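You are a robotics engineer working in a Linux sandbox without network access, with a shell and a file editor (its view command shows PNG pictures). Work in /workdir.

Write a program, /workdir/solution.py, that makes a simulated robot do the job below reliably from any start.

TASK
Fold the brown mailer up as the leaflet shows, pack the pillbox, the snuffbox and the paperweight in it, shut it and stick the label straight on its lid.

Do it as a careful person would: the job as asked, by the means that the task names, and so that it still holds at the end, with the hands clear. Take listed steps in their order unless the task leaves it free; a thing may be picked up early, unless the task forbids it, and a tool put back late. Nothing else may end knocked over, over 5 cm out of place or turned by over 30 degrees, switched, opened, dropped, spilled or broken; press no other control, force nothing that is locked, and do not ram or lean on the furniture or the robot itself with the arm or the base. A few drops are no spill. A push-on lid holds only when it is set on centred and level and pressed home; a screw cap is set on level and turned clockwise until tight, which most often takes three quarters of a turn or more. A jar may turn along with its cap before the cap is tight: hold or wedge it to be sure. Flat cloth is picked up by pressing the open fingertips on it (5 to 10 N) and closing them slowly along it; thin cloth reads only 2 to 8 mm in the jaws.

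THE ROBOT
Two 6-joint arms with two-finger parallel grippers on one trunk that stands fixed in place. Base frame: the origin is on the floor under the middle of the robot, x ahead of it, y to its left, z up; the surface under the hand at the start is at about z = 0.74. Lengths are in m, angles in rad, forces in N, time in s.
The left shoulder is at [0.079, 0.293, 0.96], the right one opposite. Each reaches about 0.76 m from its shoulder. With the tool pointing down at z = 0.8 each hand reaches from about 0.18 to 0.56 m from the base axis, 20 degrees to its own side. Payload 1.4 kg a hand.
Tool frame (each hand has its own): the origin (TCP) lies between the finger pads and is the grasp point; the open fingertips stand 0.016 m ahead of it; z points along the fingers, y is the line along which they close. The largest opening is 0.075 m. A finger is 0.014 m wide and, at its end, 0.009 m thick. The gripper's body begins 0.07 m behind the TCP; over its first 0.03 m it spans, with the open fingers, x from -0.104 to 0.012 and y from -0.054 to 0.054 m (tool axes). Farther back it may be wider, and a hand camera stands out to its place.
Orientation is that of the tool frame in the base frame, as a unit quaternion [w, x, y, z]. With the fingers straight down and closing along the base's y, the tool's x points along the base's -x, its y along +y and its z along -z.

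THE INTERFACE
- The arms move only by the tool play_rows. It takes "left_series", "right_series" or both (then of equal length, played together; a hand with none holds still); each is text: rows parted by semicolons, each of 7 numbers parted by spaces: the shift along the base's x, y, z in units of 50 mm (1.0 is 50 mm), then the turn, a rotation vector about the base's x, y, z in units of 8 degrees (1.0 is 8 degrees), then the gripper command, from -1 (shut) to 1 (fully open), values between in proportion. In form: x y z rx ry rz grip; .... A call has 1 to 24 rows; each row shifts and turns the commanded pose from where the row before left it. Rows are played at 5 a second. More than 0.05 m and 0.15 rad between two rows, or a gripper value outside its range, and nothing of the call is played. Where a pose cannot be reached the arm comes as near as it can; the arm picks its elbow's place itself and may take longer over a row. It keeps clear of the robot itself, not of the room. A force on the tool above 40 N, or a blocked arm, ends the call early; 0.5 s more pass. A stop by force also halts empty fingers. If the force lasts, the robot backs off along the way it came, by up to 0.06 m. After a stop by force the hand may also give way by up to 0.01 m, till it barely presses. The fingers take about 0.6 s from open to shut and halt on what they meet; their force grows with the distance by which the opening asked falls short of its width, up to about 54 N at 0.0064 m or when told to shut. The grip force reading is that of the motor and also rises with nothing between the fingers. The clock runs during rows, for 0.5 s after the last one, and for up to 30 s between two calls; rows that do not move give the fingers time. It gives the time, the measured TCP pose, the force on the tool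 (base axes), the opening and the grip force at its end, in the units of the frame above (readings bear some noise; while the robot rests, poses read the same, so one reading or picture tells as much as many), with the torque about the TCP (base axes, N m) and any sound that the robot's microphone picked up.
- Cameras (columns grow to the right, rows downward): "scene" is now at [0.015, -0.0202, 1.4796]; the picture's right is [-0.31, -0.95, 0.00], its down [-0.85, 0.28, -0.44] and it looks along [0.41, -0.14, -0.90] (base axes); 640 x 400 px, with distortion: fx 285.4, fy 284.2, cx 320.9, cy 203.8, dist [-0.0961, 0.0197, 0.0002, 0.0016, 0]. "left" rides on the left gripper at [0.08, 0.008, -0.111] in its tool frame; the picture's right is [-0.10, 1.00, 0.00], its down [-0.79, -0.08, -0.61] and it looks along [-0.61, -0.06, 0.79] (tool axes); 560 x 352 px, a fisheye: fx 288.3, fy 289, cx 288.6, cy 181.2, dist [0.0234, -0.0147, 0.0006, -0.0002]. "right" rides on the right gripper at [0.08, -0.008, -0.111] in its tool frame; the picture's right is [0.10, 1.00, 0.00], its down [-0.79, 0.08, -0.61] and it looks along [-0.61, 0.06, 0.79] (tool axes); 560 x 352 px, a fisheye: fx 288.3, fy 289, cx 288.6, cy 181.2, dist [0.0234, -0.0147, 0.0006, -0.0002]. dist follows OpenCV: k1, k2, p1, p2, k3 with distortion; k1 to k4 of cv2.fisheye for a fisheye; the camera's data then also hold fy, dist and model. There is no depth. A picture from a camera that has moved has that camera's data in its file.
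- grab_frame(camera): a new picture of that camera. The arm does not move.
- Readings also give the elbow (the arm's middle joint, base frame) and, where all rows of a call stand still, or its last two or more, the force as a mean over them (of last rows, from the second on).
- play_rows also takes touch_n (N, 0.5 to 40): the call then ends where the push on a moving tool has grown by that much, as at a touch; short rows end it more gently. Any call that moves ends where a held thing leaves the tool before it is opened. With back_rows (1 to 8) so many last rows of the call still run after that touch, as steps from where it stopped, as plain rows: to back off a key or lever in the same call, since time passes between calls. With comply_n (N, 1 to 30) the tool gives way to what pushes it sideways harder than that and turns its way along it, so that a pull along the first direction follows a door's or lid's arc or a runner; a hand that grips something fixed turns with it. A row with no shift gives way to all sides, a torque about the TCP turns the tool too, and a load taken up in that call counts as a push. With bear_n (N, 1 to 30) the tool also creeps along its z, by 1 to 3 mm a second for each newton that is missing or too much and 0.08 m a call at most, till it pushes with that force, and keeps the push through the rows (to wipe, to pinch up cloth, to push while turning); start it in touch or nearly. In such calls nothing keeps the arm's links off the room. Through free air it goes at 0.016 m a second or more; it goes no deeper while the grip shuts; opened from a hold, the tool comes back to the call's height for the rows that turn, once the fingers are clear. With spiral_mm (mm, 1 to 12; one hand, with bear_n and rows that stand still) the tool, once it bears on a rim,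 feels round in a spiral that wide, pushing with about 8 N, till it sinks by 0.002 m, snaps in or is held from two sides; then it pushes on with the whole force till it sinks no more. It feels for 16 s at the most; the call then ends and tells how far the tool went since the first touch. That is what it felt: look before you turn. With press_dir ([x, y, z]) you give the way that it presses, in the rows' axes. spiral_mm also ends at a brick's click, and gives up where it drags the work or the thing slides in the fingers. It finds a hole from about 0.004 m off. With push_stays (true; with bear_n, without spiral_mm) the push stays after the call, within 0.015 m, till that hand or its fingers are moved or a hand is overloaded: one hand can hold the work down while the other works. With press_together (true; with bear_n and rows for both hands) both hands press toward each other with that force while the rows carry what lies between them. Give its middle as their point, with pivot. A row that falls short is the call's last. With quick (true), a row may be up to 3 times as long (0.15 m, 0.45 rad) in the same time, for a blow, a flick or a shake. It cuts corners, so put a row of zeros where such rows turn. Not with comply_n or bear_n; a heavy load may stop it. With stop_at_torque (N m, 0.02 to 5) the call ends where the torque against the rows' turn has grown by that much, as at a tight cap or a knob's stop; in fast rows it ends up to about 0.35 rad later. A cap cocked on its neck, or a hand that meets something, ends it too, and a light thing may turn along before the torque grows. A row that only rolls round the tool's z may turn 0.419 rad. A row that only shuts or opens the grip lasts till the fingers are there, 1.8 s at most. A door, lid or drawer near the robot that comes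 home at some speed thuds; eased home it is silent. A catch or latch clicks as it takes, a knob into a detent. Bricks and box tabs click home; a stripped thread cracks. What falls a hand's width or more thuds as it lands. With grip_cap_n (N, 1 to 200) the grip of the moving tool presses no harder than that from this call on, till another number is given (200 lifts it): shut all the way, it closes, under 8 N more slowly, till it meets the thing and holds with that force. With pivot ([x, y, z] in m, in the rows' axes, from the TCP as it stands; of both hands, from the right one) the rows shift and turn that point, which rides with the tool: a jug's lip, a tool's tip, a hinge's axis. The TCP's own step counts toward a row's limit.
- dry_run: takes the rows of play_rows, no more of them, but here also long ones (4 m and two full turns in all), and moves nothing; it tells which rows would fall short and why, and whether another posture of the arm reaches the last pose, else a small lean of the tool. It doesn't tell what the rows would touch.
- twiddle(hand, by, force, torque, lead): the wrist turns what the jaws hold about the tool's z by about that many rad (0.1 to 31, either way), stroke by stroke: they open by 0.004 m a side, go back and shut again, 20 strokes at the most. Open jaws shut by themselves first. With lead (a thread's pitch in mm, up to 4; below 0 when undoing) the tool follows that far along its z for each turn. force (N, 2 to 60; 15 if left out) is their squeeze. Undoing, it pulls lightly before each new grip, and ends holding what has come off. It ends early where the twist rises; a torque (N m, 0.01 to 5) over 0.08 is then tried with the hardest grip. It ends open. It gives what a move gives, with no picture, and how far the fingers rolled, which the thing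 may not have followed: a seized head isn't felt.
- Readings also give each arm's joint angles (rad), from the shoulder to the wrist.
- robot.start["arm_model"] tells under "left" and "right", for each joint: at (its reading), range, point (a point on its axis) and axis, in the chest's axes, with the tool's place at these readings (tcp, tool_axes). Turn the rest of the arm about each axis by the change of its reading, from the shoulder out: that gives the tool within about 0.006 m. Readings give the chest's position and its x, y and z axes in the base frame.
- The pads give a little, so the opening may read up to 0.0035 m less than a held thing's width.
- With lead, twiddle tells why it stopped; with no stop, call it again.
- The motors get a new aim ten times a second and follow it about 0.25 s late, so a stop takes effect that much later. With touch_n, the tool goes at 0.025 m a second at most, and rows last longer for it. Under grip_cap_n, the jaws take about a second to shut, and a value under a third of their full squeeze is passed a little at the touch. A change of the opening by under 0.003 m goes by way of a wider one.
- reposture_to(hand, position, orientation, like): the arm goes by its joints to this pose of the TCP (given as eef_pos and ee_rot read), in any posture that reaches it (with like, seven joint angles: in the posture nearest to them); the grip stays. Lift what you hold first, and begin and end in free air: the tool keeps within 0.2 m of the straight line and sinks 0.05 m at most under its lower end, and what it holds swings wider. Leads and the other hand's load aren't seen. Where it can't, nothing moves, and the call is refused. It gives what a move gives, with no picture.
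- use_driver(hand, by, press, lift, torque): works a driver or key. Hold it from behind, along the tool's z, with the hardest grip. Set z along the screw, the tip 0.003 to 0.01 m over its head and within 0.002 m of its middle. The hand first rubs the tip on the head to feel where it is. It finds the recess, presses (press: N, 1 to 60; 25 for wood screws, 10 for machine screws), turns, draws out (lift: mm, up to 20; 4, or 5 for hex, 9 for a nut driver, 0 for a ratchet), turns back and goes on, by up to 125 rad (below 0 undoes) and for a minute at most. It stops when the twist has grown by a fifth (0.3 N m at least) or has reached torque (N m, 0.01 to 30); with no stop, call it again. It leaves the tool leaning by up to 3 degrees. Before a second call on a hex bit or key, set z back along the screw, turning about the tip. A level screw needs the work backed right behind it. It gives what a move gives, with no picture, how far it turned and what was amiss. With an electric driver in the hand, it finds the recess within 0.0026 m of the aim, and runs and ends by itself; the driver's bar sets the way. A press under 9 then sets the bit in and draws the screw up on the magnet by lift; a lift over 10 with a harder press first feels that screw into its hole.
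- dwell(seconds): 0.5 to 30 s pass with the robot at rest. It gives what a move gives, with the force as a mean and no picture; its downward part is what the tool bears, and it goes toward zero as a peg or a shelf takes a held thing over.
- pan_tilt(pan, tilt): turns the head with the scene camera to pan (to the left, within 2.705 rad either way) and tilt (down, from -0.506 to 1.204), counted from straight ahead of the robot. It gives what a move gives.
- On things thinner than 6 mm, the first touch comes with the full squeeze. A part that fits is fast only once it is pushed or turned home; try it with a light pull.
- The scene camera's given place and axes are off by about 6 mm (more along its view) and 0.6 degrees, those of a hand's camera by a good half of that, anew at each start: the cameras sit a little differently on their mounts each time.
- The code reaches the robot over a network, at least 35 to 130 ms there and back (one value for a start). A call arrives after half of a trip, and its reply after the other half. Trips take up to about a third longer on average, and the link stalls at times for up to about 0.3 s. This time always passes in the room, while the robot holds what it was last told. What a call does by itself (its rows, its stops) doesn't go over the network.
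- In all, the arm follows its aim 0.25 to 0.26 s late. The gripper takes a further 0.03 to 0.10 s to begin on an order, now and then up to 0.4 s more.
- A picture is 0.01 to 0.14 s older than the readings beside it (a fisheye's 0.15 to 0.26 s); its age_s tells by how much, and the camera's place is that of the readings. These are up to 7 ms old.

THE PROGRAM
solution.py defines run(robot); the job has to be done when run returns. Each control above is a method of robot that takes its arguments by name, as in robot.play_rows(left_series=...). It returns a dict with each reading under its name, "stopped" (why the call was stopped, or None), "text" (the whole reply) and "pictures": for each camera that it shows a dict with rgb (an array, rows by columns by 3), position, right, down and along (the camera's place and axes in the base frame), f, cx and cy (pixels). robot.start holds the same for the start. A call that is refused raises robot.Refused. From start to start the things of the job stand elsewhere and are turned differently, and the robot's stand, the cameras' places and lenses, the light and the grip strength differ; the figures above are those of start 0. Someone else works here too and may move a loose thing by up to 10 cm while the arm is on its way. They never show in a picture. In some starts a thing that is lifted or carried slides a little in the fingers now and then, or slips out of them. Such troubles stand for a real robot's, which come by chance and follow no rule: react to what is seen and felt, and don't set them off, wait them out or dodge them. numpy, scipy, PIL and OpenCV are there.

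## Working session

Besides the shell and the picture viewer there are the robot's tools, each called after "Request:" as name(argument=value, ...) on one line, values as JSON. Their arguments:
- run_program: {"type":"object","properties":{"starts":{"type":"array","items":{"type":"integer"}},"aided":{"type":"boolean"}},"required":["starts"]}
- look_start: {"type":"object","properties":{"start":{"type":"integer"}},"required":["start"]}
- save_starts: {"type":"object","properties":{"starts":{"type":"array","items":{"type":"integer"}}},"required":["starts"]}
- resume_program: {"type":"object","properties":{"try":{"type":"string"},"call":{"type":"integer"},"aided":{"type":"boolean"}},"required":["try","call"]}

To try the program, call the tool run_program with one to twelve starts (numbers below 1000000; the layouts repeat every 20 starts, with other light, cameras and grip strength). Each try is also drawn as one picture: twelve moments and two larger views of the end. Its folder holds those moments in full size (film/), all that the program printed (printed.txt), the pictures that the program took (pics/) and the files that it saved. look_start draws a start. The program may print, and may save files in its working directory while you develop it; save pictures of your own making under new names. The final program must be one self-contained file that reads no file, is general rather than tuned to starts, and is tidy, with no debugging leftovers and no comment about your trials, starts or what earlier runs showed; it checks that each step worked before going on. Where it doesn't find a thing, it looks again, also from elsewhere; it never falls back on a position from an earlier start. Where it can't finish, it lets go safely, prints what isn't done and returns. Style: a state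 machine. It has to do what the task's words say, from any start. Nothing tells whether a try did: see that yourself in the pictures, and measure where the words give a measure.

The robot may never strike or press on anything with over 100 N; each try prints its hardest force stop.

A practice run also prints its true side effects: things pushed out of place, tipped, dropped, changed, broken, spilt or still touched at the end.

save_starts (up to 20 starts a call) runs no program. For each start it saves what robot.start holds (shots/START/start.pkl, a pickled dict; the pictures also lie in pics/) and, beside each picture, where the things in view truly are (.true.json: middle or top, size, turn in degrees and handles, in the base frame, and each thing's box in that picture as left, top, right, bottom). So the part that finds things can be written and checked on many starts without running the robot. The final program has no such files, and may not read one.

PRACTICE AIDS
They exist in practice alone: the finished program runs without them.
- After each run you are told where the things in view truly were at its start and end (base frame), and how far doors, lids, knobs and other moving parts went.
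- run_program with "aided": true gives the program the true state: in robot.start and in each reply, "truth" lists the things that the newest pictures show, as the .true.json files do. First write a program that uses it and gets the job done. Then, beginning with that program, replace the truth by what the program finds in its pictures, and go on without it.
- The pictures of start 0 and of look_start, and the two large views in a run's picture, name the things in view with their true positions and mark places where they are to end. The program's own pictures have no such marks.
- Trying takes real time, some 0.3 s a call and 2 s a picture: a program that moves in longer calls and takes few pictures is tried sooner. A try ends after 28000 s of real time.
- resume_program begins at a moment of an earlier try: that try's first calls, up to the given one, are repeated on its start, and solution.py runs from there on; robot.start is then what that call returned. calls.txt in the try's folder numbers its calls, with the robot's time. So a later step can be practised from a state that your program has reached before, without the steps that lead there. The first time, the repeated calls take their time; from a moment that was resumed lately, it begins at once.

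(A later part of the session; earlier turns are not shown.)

```bash
cd /workdir; cat src/a_base.py src/b_rig.py
```

```text
"""Fold a roll-end mailer, pack three things in it, shut it and label it."""
import re
from collections import Counter, namedtuple

import cv2
import numpy as np
from scipy.ndimage import gaussian_filter, map_coordinates
from scipy.optimize import least_squares
from scipy.spatial.transform import Rotation

TABLE_Z = 0.74
MM = 0.001
HANDS = ('left', 'right')
SIDE = {'left': 1, 'right': -1}
OTHER = {'left': 'right', 'right': 'left'}
EX, EY, EZ = np.eye(3)


class Failure(Exception):
    """A step that could not be done."""


# ---------------------------------------------------------------- geometry

def unit(v):
    v = np.asarray(v, float)
    return v / np.linalg.norm(v, axis=-1, keepdims=True)


def turn(vector):
    """Rotation matrix of a rotation vector."""
    return cv2.Rodrigues(np.asarray(vector, float))[0]


def turn_vector(matrix):
    return Rotation.from_matrix(matrix).as_rotvec()


def about(axis, degrees):
    return turn(np.asarray(axis, float) * np.radians(degrees))


def sind(degrees):
    return np.sin(np.radians(degrees))


def cosd(degrees):
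    return np.cos(np.radians(degrees))


def wrap(degrees, period=360.0):
    return (degrees + period / 2) % period - period / 2


class Pose:
    """A rigid placement: position p and axes R (columns)."""

    def __init__(self, p=(0, 0, 0), R=np.eye(3)):
        self.p = np.array(p, float)
        self.R = np.array(R, float)

    @classmethod
    def level(cls, x, y, yaw, z=TABLE_Z):
        return cls((x, y, z), about(EZ, yaw))

    @property
    def yaw(self):
        return float(np.degrees(np.arctan2(self.R[1, 0], self.R[0, 0])))

    def __mul__(self, other):
        return Pose(self.p + self.R @ other.p, self.R @ other.R)

    def inverse(self):
        return Pose(-self.R.T @ self.p, self.R.T)

    def apply(self, points):
        return np.asarray(points, float) @ self.R.T + self.p

    def local(self, points):
        return (np.asarray(points, float) - self.p) @ self.R

    def nudged(self, step):
        """Shifted by step[:3] and turned by step[3:], both in the outer axes."""
        return Pose(self.p + step[:3], turn(step[3:6]) @ self.R)

    def shifted(self, shift):
        return Pose(self.p + shift, self.R)

    def step_to(self, other):
        return np.r_[other.p - self.p, turn_vector(other.R @ self.R.T)]


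DOWN = np.diag([-1.0, 1.0, -1.0])


def attitude(yaw=0.0, lean=0.0, towards=0.0):
    """Tool axes: fingers down, turned by yaw, then the hand leaned over towards a bearing."""
    return about((-sind(towards), cosd(towards), 0), lean) @ about(EZ, yaw) @ DOWN


# -------------------------------------------------------------------- arms

JOINTS = [0, 1, 3, 4, 5, 6]
TIP = Pose((0, 0, 0.016))
OPENING = 0.075
LEAST_ELBOW = 0.38
LINK_MASS = np.array([1.3, 1.0, 0.5, 0.4, 0.7])
JOINT_FLEX = np.array([0, 0.0005, 0, 0.009, 0.004, 0])
JOINT_PLAY = np.array([0, 0, 0, 0.0011, 0.002, 0.0008])
ERROR_SPREAD = np.r_[[0.015] * 3, [0.015] * 3, 0.02, 0.015, 0.015, 0.07, 0.035, 0.035, [0.001] * 3, [0.005] * 3]


def lattice(xs, ys, zs):
    return np.array(np.meshgrid(xs, ys, zs)).reshape(3, -1).T * MM


HAND_HULL = np.vstack([lattice(np.linspace(-104, 12, 5), (-54, 0, 54), (-86, -116)), lattice((62, 98), (-22, 22), (-108, -146)),
                       lattice((-77, -44, -11), (-33, 0, 33), (-145, -170, -210))])
FINGER_HULL = np.vstack([lattice((-6, 6), (0, 7), 0), lattice((-22, -8, 7), (0, 8), -21), lattice((-42, -17, 9), (0, 16), -45),
                         lattice((-72, -30, 11), (0, 28), -80)])
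TRUNK_X, TRUNK_Z = 0.165, 0.855


def finger_hull(gap):
    one = FINGER_HULL + gap / 2 * EY
    return np.vstack([one, one * (1, -1, 1)])


class Arm:
    """One arm's kinematics, as read and as it really is. All poses are those of the fingertips."""

    def __init__(self, hand, start):
        model, chest = start['arm_model'][hand], np.array(start['chest position'])
        self.hand = hand
        self.home = np.array(model['at'])[JOINTS]
        self.limits = np.array(model['range'])[JOINTS]
        self.points = np.array(model['point'])[JOINTS] + chest
        self.axes = unit(np.array(model['axis'])[JOINTS])
        axes = Rotation.from_matrix(np.array(model['tool_axes']).T).as_matrix()
        self.home_tip = Pose(np.array(model['tcp']) + chest, axes) * TIP
        self.given_mount = self.home_tip.inverse() * picture_pose(start['pictures'][hand])
        self.forget()

    def forget(self):
        self.mount = self.given_mount
        self.errors = np.zeros(len(ERROR_SPREAD))
        self.sightings = []

    def chain(self, q):
        """Tip pose, joint points and joint axes of the ideal arm."""
        R, t = np.eye(3), np.zeros(3)
        points, axes = np.empty((6, 3)), np.empty((6, 3))
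        for j in range(6):
            points[j], axes[j] = R @ self.points[j] + t, R @ self.axes[j]
            R = R @ turn(self.axes[j] * (q[j] - self.home[j]))
            t = points[j] - R @ self.points[j]
        return Pose(t, R) * self.home_tip, points, axes

    def read_pose(self, q):
        return self.chain(q)[0]

    def sag(self, q):
        """How far the joints give under the arm's own weight."""
        tip, points, axes = self.chain(q)
        centres = np.vstack([(points[1:-1] + points[2:]) / 2, tip.apply((-0.04, 0, -0.126))])
        torque = np.zeros(6)
        for j in range(1, 6):
            lever = LINK_MASS[j - 1:] @ (centres[j - 1:] - points[j])
            torque[j] = 9.81 * (axes[j, 1] * lever[0] - axes[j, 0] * lever[1])
        return JOINT_FLEX * torque + JOINT_PLAY * np.tanh(torque / 0.05)

    def true_pose(self, q, errors=None, sag=None):
        e = self.errors if errors is None else errors
        tilt = turn(e[3:6])
        base = Pose(e[:3] + self.points[0] - tilt @ self.points[0], tilt)
        sag = self.sag(q) if sag is None else sag
        return base * self.read_pose(q + e[6:12] + sag) * Pose(e[12:15], turn(e[15:18]))

    def solve(self, goal, q, true=True, margin=0.02):
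        """Joint readings that put the tip at the goal, and what is left over (m).

        At a joint's limit, the tip's place goes before its attitude.
        """
        q, low, high = np.array(q, float), self.limits[:, 0] + margin, self.limits[:, 1] - margin
        if true:
            low[2] = LEAST_ELBOW
        for _ in range(40):
            tip, points, axes = self.chain(q)
            miss = (self.true_pose(q) if true else tip).step_to(goal)
            J, free = np.vstack([np.cross(axes, tip.p - points).T, axes.T]), np.ones(6, bool)
            while True:
                weight = np.repeat([1, 0.15 if free.all() else 0.025], 3)
                A = weight[:, None] * J * free
                step = np.linalg.solve(A.T @ A + 1e-5 * np.eye(6), A.T @ (weight * miss))
                halted = free & ((q <= low) & (step < 0) | (q >= high) & (step > 0))
                if not halted.any():
                    break
                free &= ~halted
            if np.abs(step).max() < 5e-5:
                break
            q = np.clip(q + step * min(1.0, 0.4 / np.abs(step).max()), low, high)
        return q, float(np.linalg.norm(miss * np.repeat([1, 0.012], 3)))

    def room(self, pose):
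        """How far (m) the hand is, at this pose, from the joints' limits, the robot's trunk and the table."""
        q, miss = self.solve(pose, self.home)
        hull = self.read_pose(q).apply(HAND_HULL)
        joints = min(np.min(q - self.limits[:, 0]), np.min(self.limits[:, 1] - q), q[2] - LEAST_ELBOW)
        return min(0.12 * joints - 10 * miss, np.maximum(hull[:, 0] - TRUNK_X, hull[:, 2] - TRUNK_Z).min(),
                   pose.apply(HAND_HULL)[:, 2].min() - TABLE_Z - 0.004)

    def calibrate(self):
        """Fit the arm's errors to all camera poses that were measured so far."""
        sags = [self.sag(q) for q, _, _ in self.sightings]

        def residuals(errors):
            parts = [errors / ERROR_SPREAD]
            for (q, camera, weight), sag in zip(self.sightings, sags):
                parts.append(weight @ camera.step_to(self.true_pose(q, errors, sag) * self.mount))
            return np.concatenate(parts)

        fit = least_squares(residuals, self.errors, x_scale=ERROR_SPREAD, max_nfev=8)
        self.errors = fit.x
        return np.sqrt(np.mean(fit.fun[len(ERROR_SPREAD):].reshape(-1, 6) ** 2, axis=1))


# ----------------------------------------------------------------- cameras

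def picture_pose(picture):
    axes = np.array([picture['right'], picture['down'], picture['along']]).T
    return Pose(picture['position'], Rotation.from_matrix(axes).as_matrix())


TABLE_COLOUR = np.float32([62, 92, 92])


class View:
    """A picture with its lens and the pose of its camera. Its colours are balanced by those of the table."""

    def __init__(self, picture, pose, name):
        self.rgb = np.asarray(picture['rgb'])
        self.height, self.width = self.rgb.shape[:2]
        self.focal = np.array([picture['f'], picture.get('fy', picture['f'])], float)
        self.centre = np.array([picture['cx'], picture['cy']], float) - 0.5
        self.dist = np.array(picture.get('dist', np.zeros(5)), float)
        self.fisheye = picture.get('model') == 'fisheye'
        self.pose, self.name = pose, name
        smooth = gaussian_filter(self.rgb.astype(np.float32), (0.5, 0.5, 0))
        sparse = smooth[::4, ::4].reshape(-1, 3)
        green = sparse[sparse[:, 1] > 1.15 * sparse[:, 0] + 3]
        if len(green) > 300:
            smooth *= TABLE_COLOUR / np.median(green, axis=0)
        self.light = smooth.sum(axis=2) + 12
        self.warmth = smooth[..., 0] - smooth[..., 1]
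        self.red = self.warmth / self.light
        self.yellow = (smooth[..., 1] - smooth[..., 2]) / self.light
        self.card = (self.red > 0.025) & (self.red < 0.17) & (self.yellow > 0.03) & (self.yellow < 0.2)
        self.table = (self.red < -0.05) & (self.yellow < 0.13)
        tint = self.red + self.yellow
        plain = (np.abs(self.red) < 0.035) & (tint < 0.06)
        robot = cv2.dilate(cv2.erode(np.uint8(plain & (self.light < 330)), np.ones((4, 4))), np.ones((7, 7)))
        kind = (self.card & (tint > 0.085)) * 1.0 - (self.table | plain & (self.light > 400))
        self.layers = np.float32(np.dstack([tint, np.log(self.light), kind, robot]))

    def project(self, points, pose=None):
        X = (pose or self.pose).local(points)
        d = self.dist
        if self.fisheye:
            r = np.hypot(X[..., 0], X[..., 1]) + 1e-12
            angle = np.arctan2(r, X[..., 2])
            a2 = angle * angle
            xy = X[..., :2] * (angle * (1 + a2 * (d[0] + a2 * (d[1] + a2 * (d[2] + a2 * d[3])))) / r)[..., None]
        else:
            z = np.maximum(X[..., 2], 1e-3)
            a, b = X[..., 0] / z, X[..., 1] / z
            r2 = np.minimum(a * a + b * b, 4)
            k = 1 + r2 * (d[0] + r2 * (d[1] + r2 * d[4]))
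            xy = np.stack([a * k + 2 * d[2] * a * b + d[3] * (r2 + 2 * a * a),
                           b * k + d[2] * (r2 + 2 * b * b) + 2 * d[3] * a * b], axis=-1)
        return xy * self.focal + self.centre

    def rays(self, pixels):
        K = np.array([[self.focal[0], 0, self.centre[0]], [0, self.focal[1], self.centre[1]], [0, 0, 1]])
        undistort = cv2.fisheye.undistortPoints if self.fisheye else cv2.undistortPoints
        xy = undistort(np.asarray(pixels, float).reshape(-1, 1, 2), K, self.dist).reshape(-1, 2)
        return unit(np.c_[xy, np.ones(len(xy))]) @ self.pose.R.T

    def on_level(self, pixels, z):
        """Where the rays of these pixels meet the level plane at height z."""
        rays = self.rays(pixels)
        return self.pose.p + rays * ((z - self.pose.p[2]) / rays[:, 2])[:, None]

    def sample(self, image, pixels, outside=0.0):
        return map_coordinates(np.asarray(image, np.float32), [pixels[..., 1], pixels[..., 0]], order=1, cval=outside)

    def normals(self, points, tangents, pose=None):
        """Pixels of edge points, and the unit normals of their edges in the picture."""
        pixels = self.project(points, pose)
        along = self.project(points + 1e-4 * tangents, pose) - pixels
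        along /= np.linalg.norm(along, axis=1, keepdims=True) + 1e-12
        return pixels, np.c_[along[:, 1], -along[:, 0]]


def finger_outline():
    """Points and tangents of the open fingers' outline as a hand's own camera sees it."""
    corner, knee = np.array([5.1, 3.5, 0]), np.array([7.1, 5.6, -21])
    edges = [(corner, knee, np.linspace(0.2, 0.9, 12)),
             (corner * (1, 0, 1), corner, np.linspace(0.35, 0.65, 4)),
             (np.array([-29.4, 0, -34]), np.array([-8, 0, -4]), np.linspace(0, 1, 12))]
    points = np.vstack([a + t[:, None] * (b - a) for a, b, t in edges]) * MM + (0, OPENING / 2, 0)
    tangents = np.vstack([np.tile(unit(b - a), (len(t), 1)) for a, b, t in edges])
    return np.vstack([points, points * (1, -1, 1)]), np.vstack([tangents, tangents * (-1, 1, -1)])


def fit_mount(views, given):
    """The camera's real place on its hand, from where the dark open fingers show in its pictures."""
    view = views[0]
    contrast = np.mean([v.rgb.mean(axis=2) + 2.0 * np.ptp(v.rgb, axis=2) for v in views], axis=0)
    contrast = gaussian_filter(contrast, 0.6)
    points, tangents = finger_outline()
    _, normals = view.normals(points, tangents, given)

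    def score(step):
        pixels = view.project(points, given.nudged(step))
        rise = view.sample(contrast, pixels + 2 * normals) - view.sample(contrast, pixels - 2 * normals)
        return np.clip(rise, -30, 30).sum()

    step = max((np.r_[given.R @ (a, b, c) * MM, 0, 0, 0] for a in np.arange(-9, 9.1, 1)
                for b in np.arange(-9, 9.1, 1.5) for c in np.arange(-15, 15.1, 3)), key=score)
    spread = np.r_[[0.004] * 3, [0.005] * 3]
    for reach in (4, 3, 2):
        pixels, normals = view.normals(points, tangents, given.nudged(step))
        offsets = np.arange(-reach - 1, reach + 1.01, 0.25)
        profile = view.sample(contrast, pixels[:, None] + offsets[:, None] * normals[:, None])
        rise = profile[:, 8:] - profile[:, :-8]
        found = pixels + normals * offsets[rise.argmax(axis=1) + 4][:, None]
        weight = (rise.max(axis=1) > 8) / 0.7
        step = least_squares(
            lambda s: np.r_[((view.project(points, given.nudged(s)) - found) * normals).sum(axis=1) * weight, s / spread],
            step, loss='soft_l1', x_scale=spread).x
    return given.nudged(step)


# ------------------------------------------------------------------ motion

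ROW_TIME = 0.2
ROWS_PER_CALL = 24
JOINT_STIFFNESS = np.array([80, 80, 80, 10, 14, 10.0])
JOINT_DRAG = np.array([0.004, 0.005, 0.004, 0.005, 0.005, 0.004])
MOST_LEAD = 0.22
NO_PUSH = np.zeros(6)
FEEDER_SIZE = np.array([120, 118, 75]) * MM

Leg = namedtuple('Leg', 'pose gap push', defaults=(None, None))
Row = namedtuple('Row', 'joints gap push')


class Rig:
    """Moves the two hands through true poses and takes pictures with true camera poses.

    The joints are soft, so a wanted push is turned into a command that lies beyond the wanted place.
    """

    def __init__(self, robot):
        self.robot = robot
        self.reply = robot.start
        self.arms = {hand: Arm(hand, robot.start) for hand in HANDS}
        self.row = {hand: Row(self.arms[hand].home, OPENING, NO_PUSH) for hand in HANDS}
        self.command = {hand: self.arms[hand].home for hand in HANDS}
        self.heading = {hand: np.zeros(6) for hand in HANDS}
        self.scene_error = Pose()
        self.feeder = None
        self.clicks = 0

    def joints(self, hand):
        arm = self.arms[hand]
        w, x, y, z = self.reply[hand + '_ee_rot']
        tip = Pose(self.reply[hand + '_eef_pos'], Rotation.from_quat([x, y, z, w]).as_matrix()) * TIP
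        return arm.solve(tip, np.array(self.reply[hand + '_joint angles'])[JOINTS], true=False, margin=-0.1)[0]

    def tip(self, hand):
        """Where the fingertips are."""
        return self.arms[hand].true_pose(self.joints(hand))

    def aimed(self, hand):
        """Where the fingertips are meant to be."""
        return self.arms[hand].true_pose(self.row[hand].joints)

    def opening(self, hand):
        return self.reply[hand + '_finger_gap']

    def room(self, hand, poses):
        """The least room (m) that a hand has at these poses, the label feeder included."""
        hull = self.feeder.local(np.vstack([pose.apply(np.vstack([HAND_HULL, finger_hull(0)])) for pose in poses]))
        return min((np.abs(hull) - FEEDER_SIZE / 2).max(axis=1).min(), *(self.arms[hand].room(pose) for pose in poses))

    def line(self, hand, legs, speed=0.08, spin=35.0, after=None, least=1):
        """Rows along straight legs, each a Pose or a Leg."""
        arm, last, rows = self.arms[hand], after or self.row[hand], []
        here = arm.true_pose(last.joints)
        for leg in legs:
            goal, gap, push = leg if isinstance(leg, Leg) else Leg(leg)
            goal = goal or here
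            gap = last.gap if gap is None else gap
            push = last.push if push is None else np.asarray(push, float)
            step, q = here.step_to(goal), last.joints
            seconds = max(np.linalg.norm(step[:3]) / speed, np.degrees(np.linalg.norm(step[3:])) / spin,
                          np.linalg.norm(push[:3] - last.push[:3]) / 20)
            count = max(least, int(np.ceil(seconds / ROW_TIME - 1e-6)))
            for share in np.arange(1, count + 1) / count:
                q, miss = arm.solve(here.nudged(step * share), q)
                if miss > 0.002:
                    raise Failure(f'the {hand} hand cannot reach {goal.p.round(3)}')
                rows.append(Row(q, last.gap + (gap - last.gap) * share, last.push + (push - last.push) * share))
            here, last = goal, rows[-1]
        return rows

    def together(self, legs, speed=0.08):
        """Rows for {hand: legs} in which the hands end each leg at the same time."""
        rows = {hand: [self.row[hand]] for hand in legs}
        for pair in zip(*legs.values()):
            count = max(len(self.line(hand, [leg], speed, after=rows[hand][-1])) for hand, leg in zip(legs, pair))
            for hand, leg in zip(legs, pair):
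                rows[hand] += self.line(hand, [leg], speed, after=rows[hand][-1], least=count)
        return {hand: rows[hand][1:] for hand in legs}

    def swing(self, hand, goal, gap=None, after=None):
        """Rows that take the hand to the goal by turning all joints evenly."""
        arm, before = self.arms[hand], after or self.row[hand]
        first = before.joints
        last, miss = arm.solve(goal, first)
        if miss > 0.0001:
            last, miss = min((last, miss), arm.solve(goal, arm.home), key=lambda found: found[1])
        if miss > 0.002:
            raise Failure(f'the {hand} hand cannot reach {goal.p.round(3)}')
        poses = [arm.read_pose(first + (last - first) * t) for t in np.linspace(0, 1, 9)]
        steps = np.array([a.step_to(b) for a, b in zip(poses, poses[1:])]) * 8
        count = int(max(np.linalg.norm(steps[:, :3], axis=1).max() / 0.035,
                        np.linalg.norm(steps[:, 3:], axis=1).max() / 0.12)) + 1
        gap = before.gap if gap is None else gap
        return [Row(first + (last - first) * k / count, gap, NO_PUSH) for k in range(1, count + 1)]

    def steps(self, hand, rows):
        """The joint commands for the rows, and the steps of the tool pose and gripper commands that give them."""
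        arm, commands, steps = self.arms[hand], [], []
        for row in rows:
            tip, points, axes = arm.chain(row.joints)
            self.heading[hand] = np.clip(self.heading[hand] + (row.joints - self.row[hand].joints) / 0.003, -1, 1)
            lead = np.c_[np.cross(axes, tip.p - points), axes] @ row.push / JOINT_STIFFNESS
            command = row.joints + lead / max(1.0, np.abs(lead).max() / MOST_LEAD) + self.heading[hand] * JOINT_DRAG
            command = np.clip(command, arm.limits[:, 0] + 0.012, arm.limits[:, 1] - 0.012)
            here, there = (arm.read_pose(q) * TIP.inverse() for q in (self.command[hand], command))
            steps.append(np.r_[here.step_to(there), np.clip(2 * row.gap / OPENING - 1, -1, 1)])
            commands.append(command)
            self.row[hand], self.command[hand] = row, command
        return commands, steps

    def play(self, rows, carrying=False, **options):
        """Play {hand: rows} together. Tells whether all of them were played.

        The robot stops when something leaves a hand; unless that hand was carrying it, the rows go on.
        """
        length = max(len(r) for r in rows.values())
        rows = {hand: r + [r[-1]] * (length - len(r)) for hand, r in rows.items()}
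        commands, steps = zip(*(self.steps(hand, r) for hand, r in rows.items()))
        steps = np.array(steps)
        size = np.maximum(np.linalg.norm(steps[..., :3], axis=2) / 0.048, np.linalg.norm(steps[..., 3:6], axis=2) / 0.145)
        parts = size.max(axis=0).astype(int) + 1
        steps[..., :6] /= parts[:, None] * np.repeat([0.05, np.radians(8)], 3)
        steps, source = np.repeat(steps, parts, axis=1), np.repeat(np.arange(length), parts)
        for first in range(0, steps.shape[1], ROWS_PER_CALL):
            series = {hand + '_series': '; '.join(' '.join(f'{n:.5f}' for n in step) for step in part)
                      for hand, part in zip(rows, steps[:, first:first + ROWS_PER_CALL])}
            self.reply = self.robot.play_rows(**series, **options)
            self.clicks += 'click' in self.reply['text']
            short = re.search(r'out of reach.*?row (\d+)', self.reply['text'])
            if self.reply['stopped']:
                left = re.search(r'row (\d+).*left the tool', self.reply['stopped'])
                idle = {hand: [self.row[hand]] for hand in HANDS if self.row[hand].push.any()}
                for hand in HANDS:
                    self.settle(hand)
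                if left and not carrying:
                    last = source[first + int(left.group(1)) - 1]
                    return self.play(idle | {hand: r[min(last + 1, length - 1):] for hand, r in rows.items()}, length - last < 2, **options)
                return False
            if short:
                last = source[first + int(short.group(1)) - 1]
                for hand, command in zip(rows, commands):
                    self.row[hand], self.command[hand] = rows[hand][last], command[last]
                return False
        return True

    def settle(self, hand):
        """After a stop, command the pose that the hand has, so that the command is known again."""
        q = self.command[hand] = self.joints(hand)
        self.row[hand] = Row(q, self.row[hand].gap, NO_PUSH)
        try:
            self.reply = self.robot.reposture_to(hand=hand, position=self.reply[hand + '_eef_pos'], orientation=self.reply[hand + '_ee_rot'],
                                                 like=self.reply[hand + '_joint angles'])
        except self.robot.Refused:
            pass

    def move(self, hand, legs, speed=0.08, spin=35.0, **options):
        return self.play({hand: self.line(hand, legs, speed, spin)}, **options)

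    def insist(self, hand, most, near=0.002):
        """Change the push, up to `most` newtons, till the fingertips are where they are meant to be."""
        for _ in range(4):
            row, miss = self.row[hand], self.aimed(hand).p - self.tip(hand).p
            if np.linalg.norm(miss) < near:
                break
            tip, points, axes = self.arms[hand].chain(row.joints)
            levers = np.cross(axes, tip.p - points)
            force = row.push[:3] + np.linalg.solve(levers.T / JOINT_STIFFNESS @ levers + 0.001 * np.eye(3), miss)
            force *= min(1.0, most / np.linalg.norm(force))
            self.move(hand, [Leg(None, push=np.r_[force, row.push[3:]])])
        return np.linalg.norm(self.aimed(hand).p - self.tip(hand).p)

    def grip(self, hand, gap, **options):
        return self.play({hand: [self.row[hand]._replace(gap=gap)]}, **options)

    def look(self, camera, steady=False):
        if steady:
            self.grip(camera, self.row[camera].gap)
        picture = self.robot.grab_frame(camera=camera)['pictures'][camera]
        given = picture_pose(picture)
        if camera == 'scene':
            return View(picture, given * self.scene_error, camera)
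        arm = self.arms[camera]
        q = arm.solve(given * arm.given_mount.inverse(), self.joints(camera), true=False, margin=-0.1)[0]
        view = View(picture, arm.true_pose(q) * arm.mount, camera)
        view.joints = q
        return view
```

```bash
cd /workdir; cat src/c0_model.py src/c_blank.py src/c_fit.py src/d_calib.py
```

```text
# -------------------------------------------------------------- the mailer

# The mailer's frame lies under the middle of its floor: u towards the lid, v to the left, z up.
CARD = 2.8
WALL_U, LID_U, TUCK_U = 51.5, 106.1, 206.1
EAR_V, WING_V, OUTER_V, TOP_V, INNER_V, TIP_V = 94.9, 87.0, 98.4, 153.3, 160.1, 213.9

Panel = namedtuple('Panel', 'parent hinge axis outline')


def make_panels():
    """Each panel as it lies in the flat blank (mm); a positive angle folds it up."""
    def mirrored(half):
        return half + [(u, -v) for u, v in half[::-1]]

    panels = {
        'floor': (None, (0, 0), EX, mirrored([(WALL_U, OUTER_V), (-WALL_U, OUTER_V)])),
        'front': ('floor', (-WALL_U, 0), EY, mirrored([(-WALL_U, EAR_V), (-106.7, EAR_V)])),
        'back': ('floor', (WALL_U, 0), -EY, mirrored([(LID_U, EAR_V), (WALL_U, EAR_V)])),
        'lid': ('back', (LID_U, 0), -EY, mirrored([(TUCK_U, WING_V), (LID_U, WING_V)])),
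        'tuck': ('lid', (TUCK_U, 0), -EY, mirrored([(256.2, 61), (250, 77), (235, 82.9), (TUCK_U, 82.9)]))}
    ear = [(104.5, EAR_V), (103.6, 118.7), (88.6, 142.9), (55, 142.9), (55, EAR_V)]
    sided = {
        'front ear': ('front', EAR_V, [(-u, v) for u, v in ear[::-1]]),
        'back ear': ('back', EAR_V, ear),
        'wing': ('lid', WING_V, [(200, WING_V), (184.5, 133.6), (152.3, 133.6), (132.4, 121.2), (116, 105), (108.5, WING_V)]),
        'outer': ('floor', OUTER_V, [(52.9, OUTER_V), (52.9, TOP_V), (-52.9, TOP_V), (-52.9, OUTER_V)]),
        'top': ('outer', TOP_V, [(49, TOP_V), (49, INNER_V), (-49, INNER_V), (-49, TOP_V)]),
        'inner': ('top', INNER_V, [(48.9, INNER_V), (46.3, TIP_V), (-46.3, TIP_V), (-48.9, INNER_V)])}
    for hand, side in SIDE.items():
        for name, (parent, hinge, outline) in sided.items():
            parent = f'{hand} {parent}' if parent in sided else parent
            panels[f'{hand} {name}'] = (parent, (0, side * hinge), side * EX, [(u, side * v) for u, v in outline[::side]])
    return {name: Panel(parent, np.r_[hinge, CARD / 2] * MM, axis, np.c_[outline, [CARD / 2] * len(outline)] * MM)
            for name, (parent, hinge, axis, outline) in panels.items()}


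PANELS = make_panels()


class Mailer:
    """Where the mailer stands and how far each of its hinges is folded (degrees)."""

    def __init__(self, pose, angles=()):
        self.pose = pose
        self.angles = dict.fromkeys(PANELS, 0.0) | dict(angles)

    def __getitem__(self, name):
        return self.angles[name]

    def folded(self, angles):
        return Mailer(self.pose, self.angles | angles)

    def side(self, hand):
        return Side(self.pose, hand)

    def panel_poses(self):
        """For each panel, the placement that takes it from the flat blank to where it is."""
        poses = {None: self.pose}
        for name, panel in PANELS.items():
            R = about(panel.axis, self[name])
            poses[name] = poses[panel.parent] * Pose(panel.hinge - R @ panel.hinge, R)
        del poses[None]
        return poses


# ---------------------------------------------------------- the flat blank


BLANK_EDGES = [[(256.2, 0), (256.2, 61)], [(235, 82.9), (211, 82.9)],
               [(198.9, 91), (184.5, 133.6), (152.3, 133.6), (132.4, 121.2)],
               [(104.5, 99), (103.6, 118.7), (88.6, 142.9), (58, 142.9)],
               [(48.9, 158), (46.3, 213.9), (13, 213.9)], [(-13, 213.9), (-46.3, 213.9), (-48.9, 158)],
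               [(-58, 142.9), (-88.6, 142.9), (-103.6, 118.7), (-104.5, 99)], [(-106.7, 93), (-106.7, 13)]]
BLANK_HALF = [(256, 68), (242, 83), (207, 85), (199, 88), (184, 134), (152, 134), (108, 96), (104, 119), (89, 143),
              (53, 143), (49, 154), (46, 214), (-46, 214), (-49, 154), (-53, 143), (-89, 143), (-104, 119), (-107, 95)]
BLANK_SHAPE = np.array(BLANK_HALF + [(u, -v) for u, v in BLANK_HALF[::-1]]) * MM


def blank_outline():
    """Points along the blank's cut edges, with their outward directions."""
    points, outward = [], []
    for chain in BLANK_EDGES:
        chain = np.array(chain, float)
        for a, b in zip(chain, chain[1:]):
            count, along = int(np.linalg.norm(b - a) / 4), unit(b - a)
            for t in (np.arange(count) + 0.5) / count:
                u, v = a + t * (b - a)
                points += [(u, v, 0), (u, -v, 0)]
                outward += [(along[1], -along[0], 0), (along[1], along[0], 0)]
    return np.array(points) * MM, np.array(outward)


def search_blank(view, around, reach, yaws):
    """The level pose near `around` at which the blank's shape fits the picture best, and how well."""
    cell, half = 0.003, 0.29
    size = int(2 * half / cell)
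    ticks = np.arange(-reach - half, reach + half, cell)
    grid = np.stack([*np.meshgrid(around.p[0] + ticks, around.p[1] + ticks), np.full((len(ticks),) * 2, TABLE_Z)], -1)
    evidence = view.sample(view.card * 1.0 - view.table, view.project(grid))
    best = (-np.inf, None)
    for yaw in yaws:
        shape = np.zeros((size, size), np.uint8)
        corners = (BLANK_SHAPE @ about(EZ, yaw)[:2, :2].T + half) / cell
        cv2.fillPoly(shape, [np.round(corners * 8).astype(np.int32)], 1, shift=3)
        rim = cv2.dilate(shape, np.ones((17, 17), np.uint8))
        scores = cv2.matchTemplate(evidence, 2.0 * shape.astype(np.float32) - rim, cv2.TM_CCORR) / rim.sum()
        _, score, _, (column, row) = cv2.minMaxLoc(scores)
        if score > best[0]:
            best = score, Pose.level(around.p[0] - reach + column * cell, around.p[1] - reach + row * cell, yaw)
    return best[1], best[0]


def card_edges(view, pixels, normals, reach):
    """Along each normal, the offset at which card gives way to table, and whether it does."""
    offsets = np.arange(-reach - 4, reach + 4.1, 0.5)
    spots = pixels[:, None] + offsets[:, None] * normals[:, None]
    warmth, red = view.sample(view.warmth, spots, np.nan), view.sample(view.red, spots, np.nan)
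    fits = (red[:, :-12] > 0.025) & (red[:, :-12] < 0.17) & (red[:, 12:] < -0.05)
    strength = np.where(fits, warmth[:, 4:-8] - warmth[:, 8:-4] - 0.3 * np.abs(offsets[6:-6]), -np.inf)
    first = np.nan_to_num(strength, nan=-np.inf).argmax(axis=1)
    window = np.take_along_axis(warmth, first[:, None] + np.arange(13), axis=1)
    share = (window - window[:, -1:]) / np.maximum(window[:, :1] - window[:, -1:], 1)
    found = offsets[first] + 0.5 * (share.sum(axis=1) - 0.5)
    return found, fits.any(axis=1) & np.isfinite(found)


def camera_from_blank(view, blank, camera, reaches=(12, 8, 5, 3, 3), spread=(0.02, 0.06)):
    """The camera's pose by the flat blank's outline, with the weight matrix of that measure."""
    points, outward = blank_outline()
    points, outward = blank.apply(points), outward @ blank.R.T
    facing = ((camera.p - points) * outward).sum(axis=1) > 0
    points[:, 2] += np.where(facing, 0.5 * MM, 2.1 * MM)
    step, spread = np.zeros(6), np.repeat(spread, 3)
    for reach in reaches:
        pose = camera.nudged(step)
        pixels, normals = view.normals(points, np.cross(outward, EZ), pose)
        normals *= np.sign(((view.project(points + MM * outward, pose) - pixels) * normals).sum(axis=1))[:, None]
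        offsets, seen = card_edges(view, pixels, normals, reach)
        if seen.sum() < 70:
            return None, None
        found = (pixels + offsets[:, None] * normals)[seen]

        def residuals(s):
            misses = ((view.project(points[seen], camera.nudged(s)) - found) * normals[seen]).sum(axis=1)
            return np.r_[misses, s / spread * 0.5]

        fit = least_squares(residuals, step, loss='cauchy', f_scale=reach / 6, x_scale=spread)
        step = fit.x
    if np.median(np.abs(fit.fun[:-6])) > 0.4:
        return None, None
    doubt = np.linalg.inv(fit.jac.T @ fit.jac / 0.25) + np.diag([0.0005] * 3 + [0.001] * 3) ** 2
    return camera.nudged(step), np.linalg.cholesky(np.linalg.inv(doubt)).T


# ------------------------------------------------- the mailer in pictures

NAMES = list(PANELS)
CORNERS = np.array([panel.outline[np.minimum(np.arange(8), len(panel.outline) - 1)] for panel in PANELS.values()])
FOLD_RANGE = {'front': (-4, 130), 'back': (-4, 130), 'lid': (-25, 96), 'tuck': (-30, 130), 'ear': (-50, 130),
              'wing': (-50, 130), 'outer': (0, 96), 'inner': (-100, 130)}
CAMERA_DOUBT = np.repeat([0.001, 0.003], 3)


def carried_by(name):
    """This panel and all that hang on it."""
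    return [name] + [other for child, panel in PANELS.items() if panel.parent == name for other in carried_by(child)]


def edge_samples():
    """Points along all panels' edges in the flat blank: each one's panel, and its place, tangent and outward direction."""
    owners, samples = [], []
    for k, panel in enumerate(PANELS.values()):
        for a, b in zip(panel.outline, np.roll(panel.outline, -1, axis=0)):
            count, outward = round(np.linalg.norm(b - a) / 0.007), unit(np.cross(b - a, EZ))
            outward *= np.sign(outward @ (a - panel.outline.mean(axis=0)))
            owners += [k] * count
            samples += [(a + (b - a) * (n + 0.5) / count, unit(b - a), outward, EZ) for n in range(count)]
    return np.array(owners), np.array(samples)


CARRIES = np.array([[other in carried_by(name) for other in NAMES] for name in NAMES])
EDGE_OWNERS, EDGE_SAMPLES = edge_samples()

Edges = namedtuple('Edges', 'owners points across scale miss fit support')


def dot(a, b):
    return (a * b).sum(axis=-1)


class Shape:
    """A mailer's panels where they stand."""

    def __init__(self, mailer):
        poses = mailer.panel_poses().values()
        self.axes, self.origins = np.array([pose.R.T for pose in poses]), np.array([pose.p for pose in poses])
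        self.corners = CORNERS @ self.axes + self.origins[:, None]

    def depths(self, eye, rays):
        """How far each ray from the eye goes before it meets a panel."""
        spokes, normals = self.corners - eye, self.axes[:, 2]
        sides = (rays @ np.cross(spokes, np.roll(spokes, -1, axis=1)).reshape(-1, 3).T).reshape(len(rays), -1, 8)
        depths = dot(spokes[:, 0], normals) / (rays @ normals.T + 1e-12)
        return np.where((sides.min(axis=2) * sides.max(axis=2) >= -1e-14) & (depths > 0), depths, np.inf).min(axis=1)

    def edges(self, view, camera, panels, reach):
        """The edges of these panels that a view should show, and how they match what lies within `reach` pixels of them."""
        chosen = panels[EDGE_OWNERS]
        owners = EDGE_OWNERS[chosen]
        points, tangents, outward, normals = (EDGE_SAMPLES[chosen] @ self.axes[owners]).transpose(1, 0, 2)
        points = points + self.origins[owners]
        distance = np.linalg.norm(points - camera.p, axis=1)
        across = np.cross(tangents, points - camera.p)
        length, across = np.linalg.norm(across, axis=1) / distance, unit(across * np.sign(dot(across, outward) + 1e-12)[:, None])
        points += CARD / 2 * MM * normals * np.sign(dot(normals, across))[:, None]
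        beyond = self.depths(camera.p, unit(points + 1.5 * MM * across - camera.p)) - distance
        seen = (beyond > 5 * MM) & (dot(across, outward) > 0.1)
        pixels, shifted = view.project(np.stack([points[seen], points[seen] + MM * across[seen]]), camera)
        scale = np.linalg.norm(shifted - pixels, axis=1)
        miss, fit, support = match_edges(view, pixels, (shifted - pixels) / scale[:, None], np.isinf(beyond[seen]), reach)
        return Edges(owners[seen], points[seen], across[seen], scale / MM, miss, fit * length[seen], support * length[seen])


def match_edges(view, pixels, normals, outline, reach):
    """For each edge point: the offset of the best match, how clear that is, and how far the picture speaks for an edge here."""
    if not len(pixels):
        return np.zeros((3, 0))
    offsets = np.arange(-reach - 2, reach + 2.1, 0.5)
    spots = (pixels[:, None] + offsets[:, None] * normals[:, None]).astype(np.float32)
    tint, shade, kind, hidden = cv2.remap(view.layers, spots, None, cv2.INTER_LINEAR, borderValue=(0, 0, 0, 1)).transpose(2, 0, 1)
    step = np.hypot((tint[:, 2:-6] - tint[:, 6:-2]) / 0.06, (shade[:, 2:-6] - shade[:, 6:-2]) / 0.2)
    inside, outside, clear = kind[:, :-8], kind[:, 8:], 1 - np.maximum(hidden[:, :-8], hidden[:, 8:])
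    likely = np.where(outline[:, None], 1 - 0.6 * outside.clip(0), 1 + outside.clip(None, 0))
    fit = step / (step + 0.6) * inside.clip(0) * likely * clear * (1 - 0.4 * (offsets[4:-4] / reach) ** 2)
    best, middle = fit.argmax(axis=1), len(offsets) // 2
    against = 0.3 - 0.5 * kind[:, 0].clip(None, 0) + 0.2 * outline * kind[:, -1].clip(0)
    return offsets[4:-4][best], fit.max(axis=1), fit.max(axis=1) - against * (1 - hidden[:, middle - 4:middle + 5].max(axis=1))


class Fit:
    """Fits the mailer's place and angles to its edges in several views."""

    def __init__(self, views, mailer, expected=None):
        self.views, self.mailer, self.guess, self.expected = views, mailer, dict(mailer.angles), expected
        self.slips = np.zeros((len(views), 6))

    def edges(self, mailer, panels=CARRIES[0], reach=2):
        shape = Shape(mailer)
        return [shape.edges(view, view.pose.nudged(slip), panels, reach) for view, slip in zip(self.views, self.slips)]

    def support(self, mailer=None, panels=CARRIES[0]):
        """For each panel, how far the pictures speak for its edges."""
        return sum(np.bincount(edges.owners, edges.support, len(NAMES)) for edges in self.edges(mailer or self.mailer, panels))

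    def refine(self, reaches, give):
        """Least squares steps; each hinge may leave its guessed angle by about `give` degrees."""
        count = len(NAMES) - 1
        doubt = np.r_[0.05, 0.05, 0.3, np.radians(np.broadcast_to(give, len(NAMES))[1:]), np.tile(CAMERA_DOUBT, len(self.views))]
        for reach in reaches:
            mailer, shape, rows, misses = self.mailer, Shape(self.mailer), [], []
            hinges, axes = (np.array([[getattr(panel, part)] for panel in PANELS.values()]) @ shape.axes for part in ('hinge', 'axis'))
            hinges = hinges + shape.origins[:, None]
            for k, (view, edges) in enumerate(zip(self.views, self.edges(mailer, reach=reach))):
                moments = np.cross(edges.points, edges.across)
                folds = (moments @ axes[:, 0].T + edges.across @ np.cross(hinges, axes)[:, 0].T) * CARRIES.T[edges.owners]
                slips = np.zeros((len(moments), len(self.views), 6))
                slips[:, k] = -np.c_[edges.across, moments - np.cross(view.pose.p, edges.across)]
                turns = moments[:, 2] - np.cross(mailer.pose.p, edges.across)[:, 2]
                rows.append(np.c_[edges.across[:, :2], turns, folds[:, 1:], slips.reshape(len(slips), -1)] * edges.scale[:, None])
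                misses.append((edges.miss, (edges.fit - 0.15).clip(0)))
            J, (miss, weight) = np.vstack(rows), np.hstack(misses)
            offset = np.r_[0, 0, 0, np.radians([mailer[name] - self.guess[name] for name in NAMES[1:]]), self.slips.ravel()]
            step = np.zeros(len(doubt))
            for width in (reach, reach / 2, reach / 4):
                robust = J.T * (weight / (1 + ((miss - J @ step) / width) ** 2) / (1 + reach / 2))
                step = np.linalg.solve(robust @ J + np.diag(doubt ** -2), robust @ miss - offset / doubt ** 2)
            angles = {name: mailer[name] + turned for name, turned in zip(NAMES[1:], np.degrees(step[3:]))}
            self.mailer = Mailer(mailer.pose.nudged(np.r_[step[:2], 0, 0, 0, step[2]]), angles)
            self.slips += step[3 + count:].reshape(-1, 6)

    def scan(self, name, loose):
        """Try all angles of one hinge. Of the panels that it carries, those on loose hinges can only speak for an angle."""
        panels, span = CARRIES[NAMES.index(name)], FOLD_RANGE[name.split()[-1]]
        unsure = np.isin(NAMES, [other for child in carried_by(name)[1:] if child in loose for other in carried_by(child)])

        def score(angle):
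            support = self.support(self.mailer.folded({name: angle}), panels)
            return support[~unsure | (support > 0)].sum() - min(0.08 * abs(angle - self.expected[name]), 4)

        stride = 3.0 if panels[NAMES.index('lid')] else 6.0
        best = max([self.mailer[name], *np.arange(*span, stride)], key=score)
        best = max(best + stride * np.array([0, -0.33, 0.33]), key=score)
        self.mailer, self.guess[name] = self.mailer.folded({name: best}), best


def search_mailer(view, mailer, reach, yaws):
    """The level pose near the mailer's at which its outline fits the picture best, and how well."""
    cell, half, around = 0.003, 0.36, mailer.pose.p
    size = int(2 * half / cell)
    ticks = np.arange(-reach - half, reach + half, cell)
    grid = np.stack([*np.meshgrid(around[0] + ticks, around[1] + ticks), np.full((len(ticks),) * 2, TABLE_Z)], -1)
    evidence = view.sample(view.layers[..., 2], view.project(grid))
    best = (-np.inf, None)
    for yaw in yaws:
        rays = Shape(Mailer(Pose.level(*around[:2], yaw), mailer.angles)).corners - view.pose.p
        shadows = (view.pose.p - around + rays * (TABLE_Z - view.pose.p[2]) / rays[..., 2:])[..., :2]
        shape = np.zeros((size, size), np.uint8)
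        for corners in np.round((shadows + half) / cell * 8).astype(np.int32):
            cv2.fillConvexPoly(shape, corners, 1, shift=3)
        rim = cv2.dilate(shape, np.ones((17, 17), np.uint8))
        scores = cv2.matchTemplate(evidence, 2.0 * shape.astype(np.float32) - rim, cv2.TM_CCORR) / rim.sum()
        _, score, _, (column, row) = cv2.minMaxLoc(scores)
        if score > best[0]:
            best = score, Pose.level(around[0] - reach + column * cell, around[1] - reach + row * cell, yaw)
    return best[1], best[0]


def fit_mailer(views, before, expected):
    """The mailer as the views show it, and how well they do; the first view is from above.

    `expected` gives likely angles of the hinges that were worked on since it was seen before.
    """
    give, guess = np.array([12 if name in expected else 3 for name in NAMES]), before.folded(expected)
    starts = [guess]
    for mailer in (guess, before)[:1 + bool(expected)]:
        for reach, yaws in ((0.13, np.arange(-40, 41, 5)), (0.02, np.arange(-4, 5, 2))):
            mailer = Mailer(search_mailer(views[0], mailer, reach, mailer.pose.yaw + yaws)[0], mailer.angles)
        starts.append(mailer)
    fits = [Fit(views, start, guess.angles) for start in starts]
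    for fit in fits:
        fit.refine((12, 8, 5, 3), give)
    fit, loose = max(fits, key=lambda fit: fit.support().sum()), set(expected)
    for _ in range(3):
        old = fit.mailer
        loose |= {name for name, support in zip(NAMES, fit.support()) if support < -4}
        for name in NAMES:
            if name in loose and FOLD_RANGE.get(name.split()[-1]):
                fit.scan(name, loose)
        fit.refine((4, 3, 2), give)
        moved = [name for name in NAMES if abs(fit.mailer[name] - old[name]) > 8]
        if not moved:
            break
        loose = {other for name in moved for other in carried_by(name) + [PANELS[name].parent]}
    return fit.mailer, fit.support().sum()


# ------------------------------------------------------------- calibration

PARK = {'left': Pose((0.24, 0.40, 0.97), DOWN), 'right': Pose((0.24, -0.40, 0.97), DOWN)}
CALIBRATION_VIEWS = [(0, 0, 0, 0.30), (45, 25, -90, 0.27), (90, 0, 0, 0.29), (70, 30, 180, 0.25),
                     (0, 30, -90, 0.25), (-60, 30, -120, 0.26), (-70, 10, -90, 0.28), (20, 15, 150, 0.27)]


def park(rig):
    rig.play({hand: rig.swing(hand, PARK[hand]) for hand in HANDS})


def looking_at(hand, target, yaw, lean, towards, distance):
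    """The tip pose that has the target in its camera's view; angles are given for the right hand."""
    R = attitude(-SIDE[hand] * yaw, lean, -SIDE[hand] * towards)
    return Pose(target - R @ (np.array([-0.42, 0, 0.907]) * distance + (0.08, 0, -0.127)), R)


def calibrate_hand(rig, hand, blank):
    """Find an arm's errors and its camera's mount by looking at the flat blank from several sides."""
    arm, views = rig.arms[hand], []
    target = blank.apply((0.05, 0.04 * SIDE[hand], 0))
    target[0] = np.clip(target[0], 0.35, 0.42)
    for spec in CALIBRATION_VIEWS:
        pose = looking_at(hand, target, *spec)
        pose.p[0] = max(pose.p[0], 0.28)
        if arm.room(pose) < 0:
            continue
        rig.play({hand: rig.swing(hand, pose, OPENING)})
        view = rig.look(hand, steady=True)
        views.append(view)
        seen, _ = search_blank(view, blank, 0.045, blank.yaw + np.arange(-8, 9, 2))
        camera, weight = camera_from_blank(view, blank, blank * seen.inverse() * view.pose)
        if camera is not None:
            arm.sightings.append((view.joints, camera, weight))
            arm.calibrate()
    arm.mount = fit_mount(views, arm.given_mount)
    if len(arm.sightings) < 5 or arm.calibrate().max() > 3:
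        arm.forget()
```

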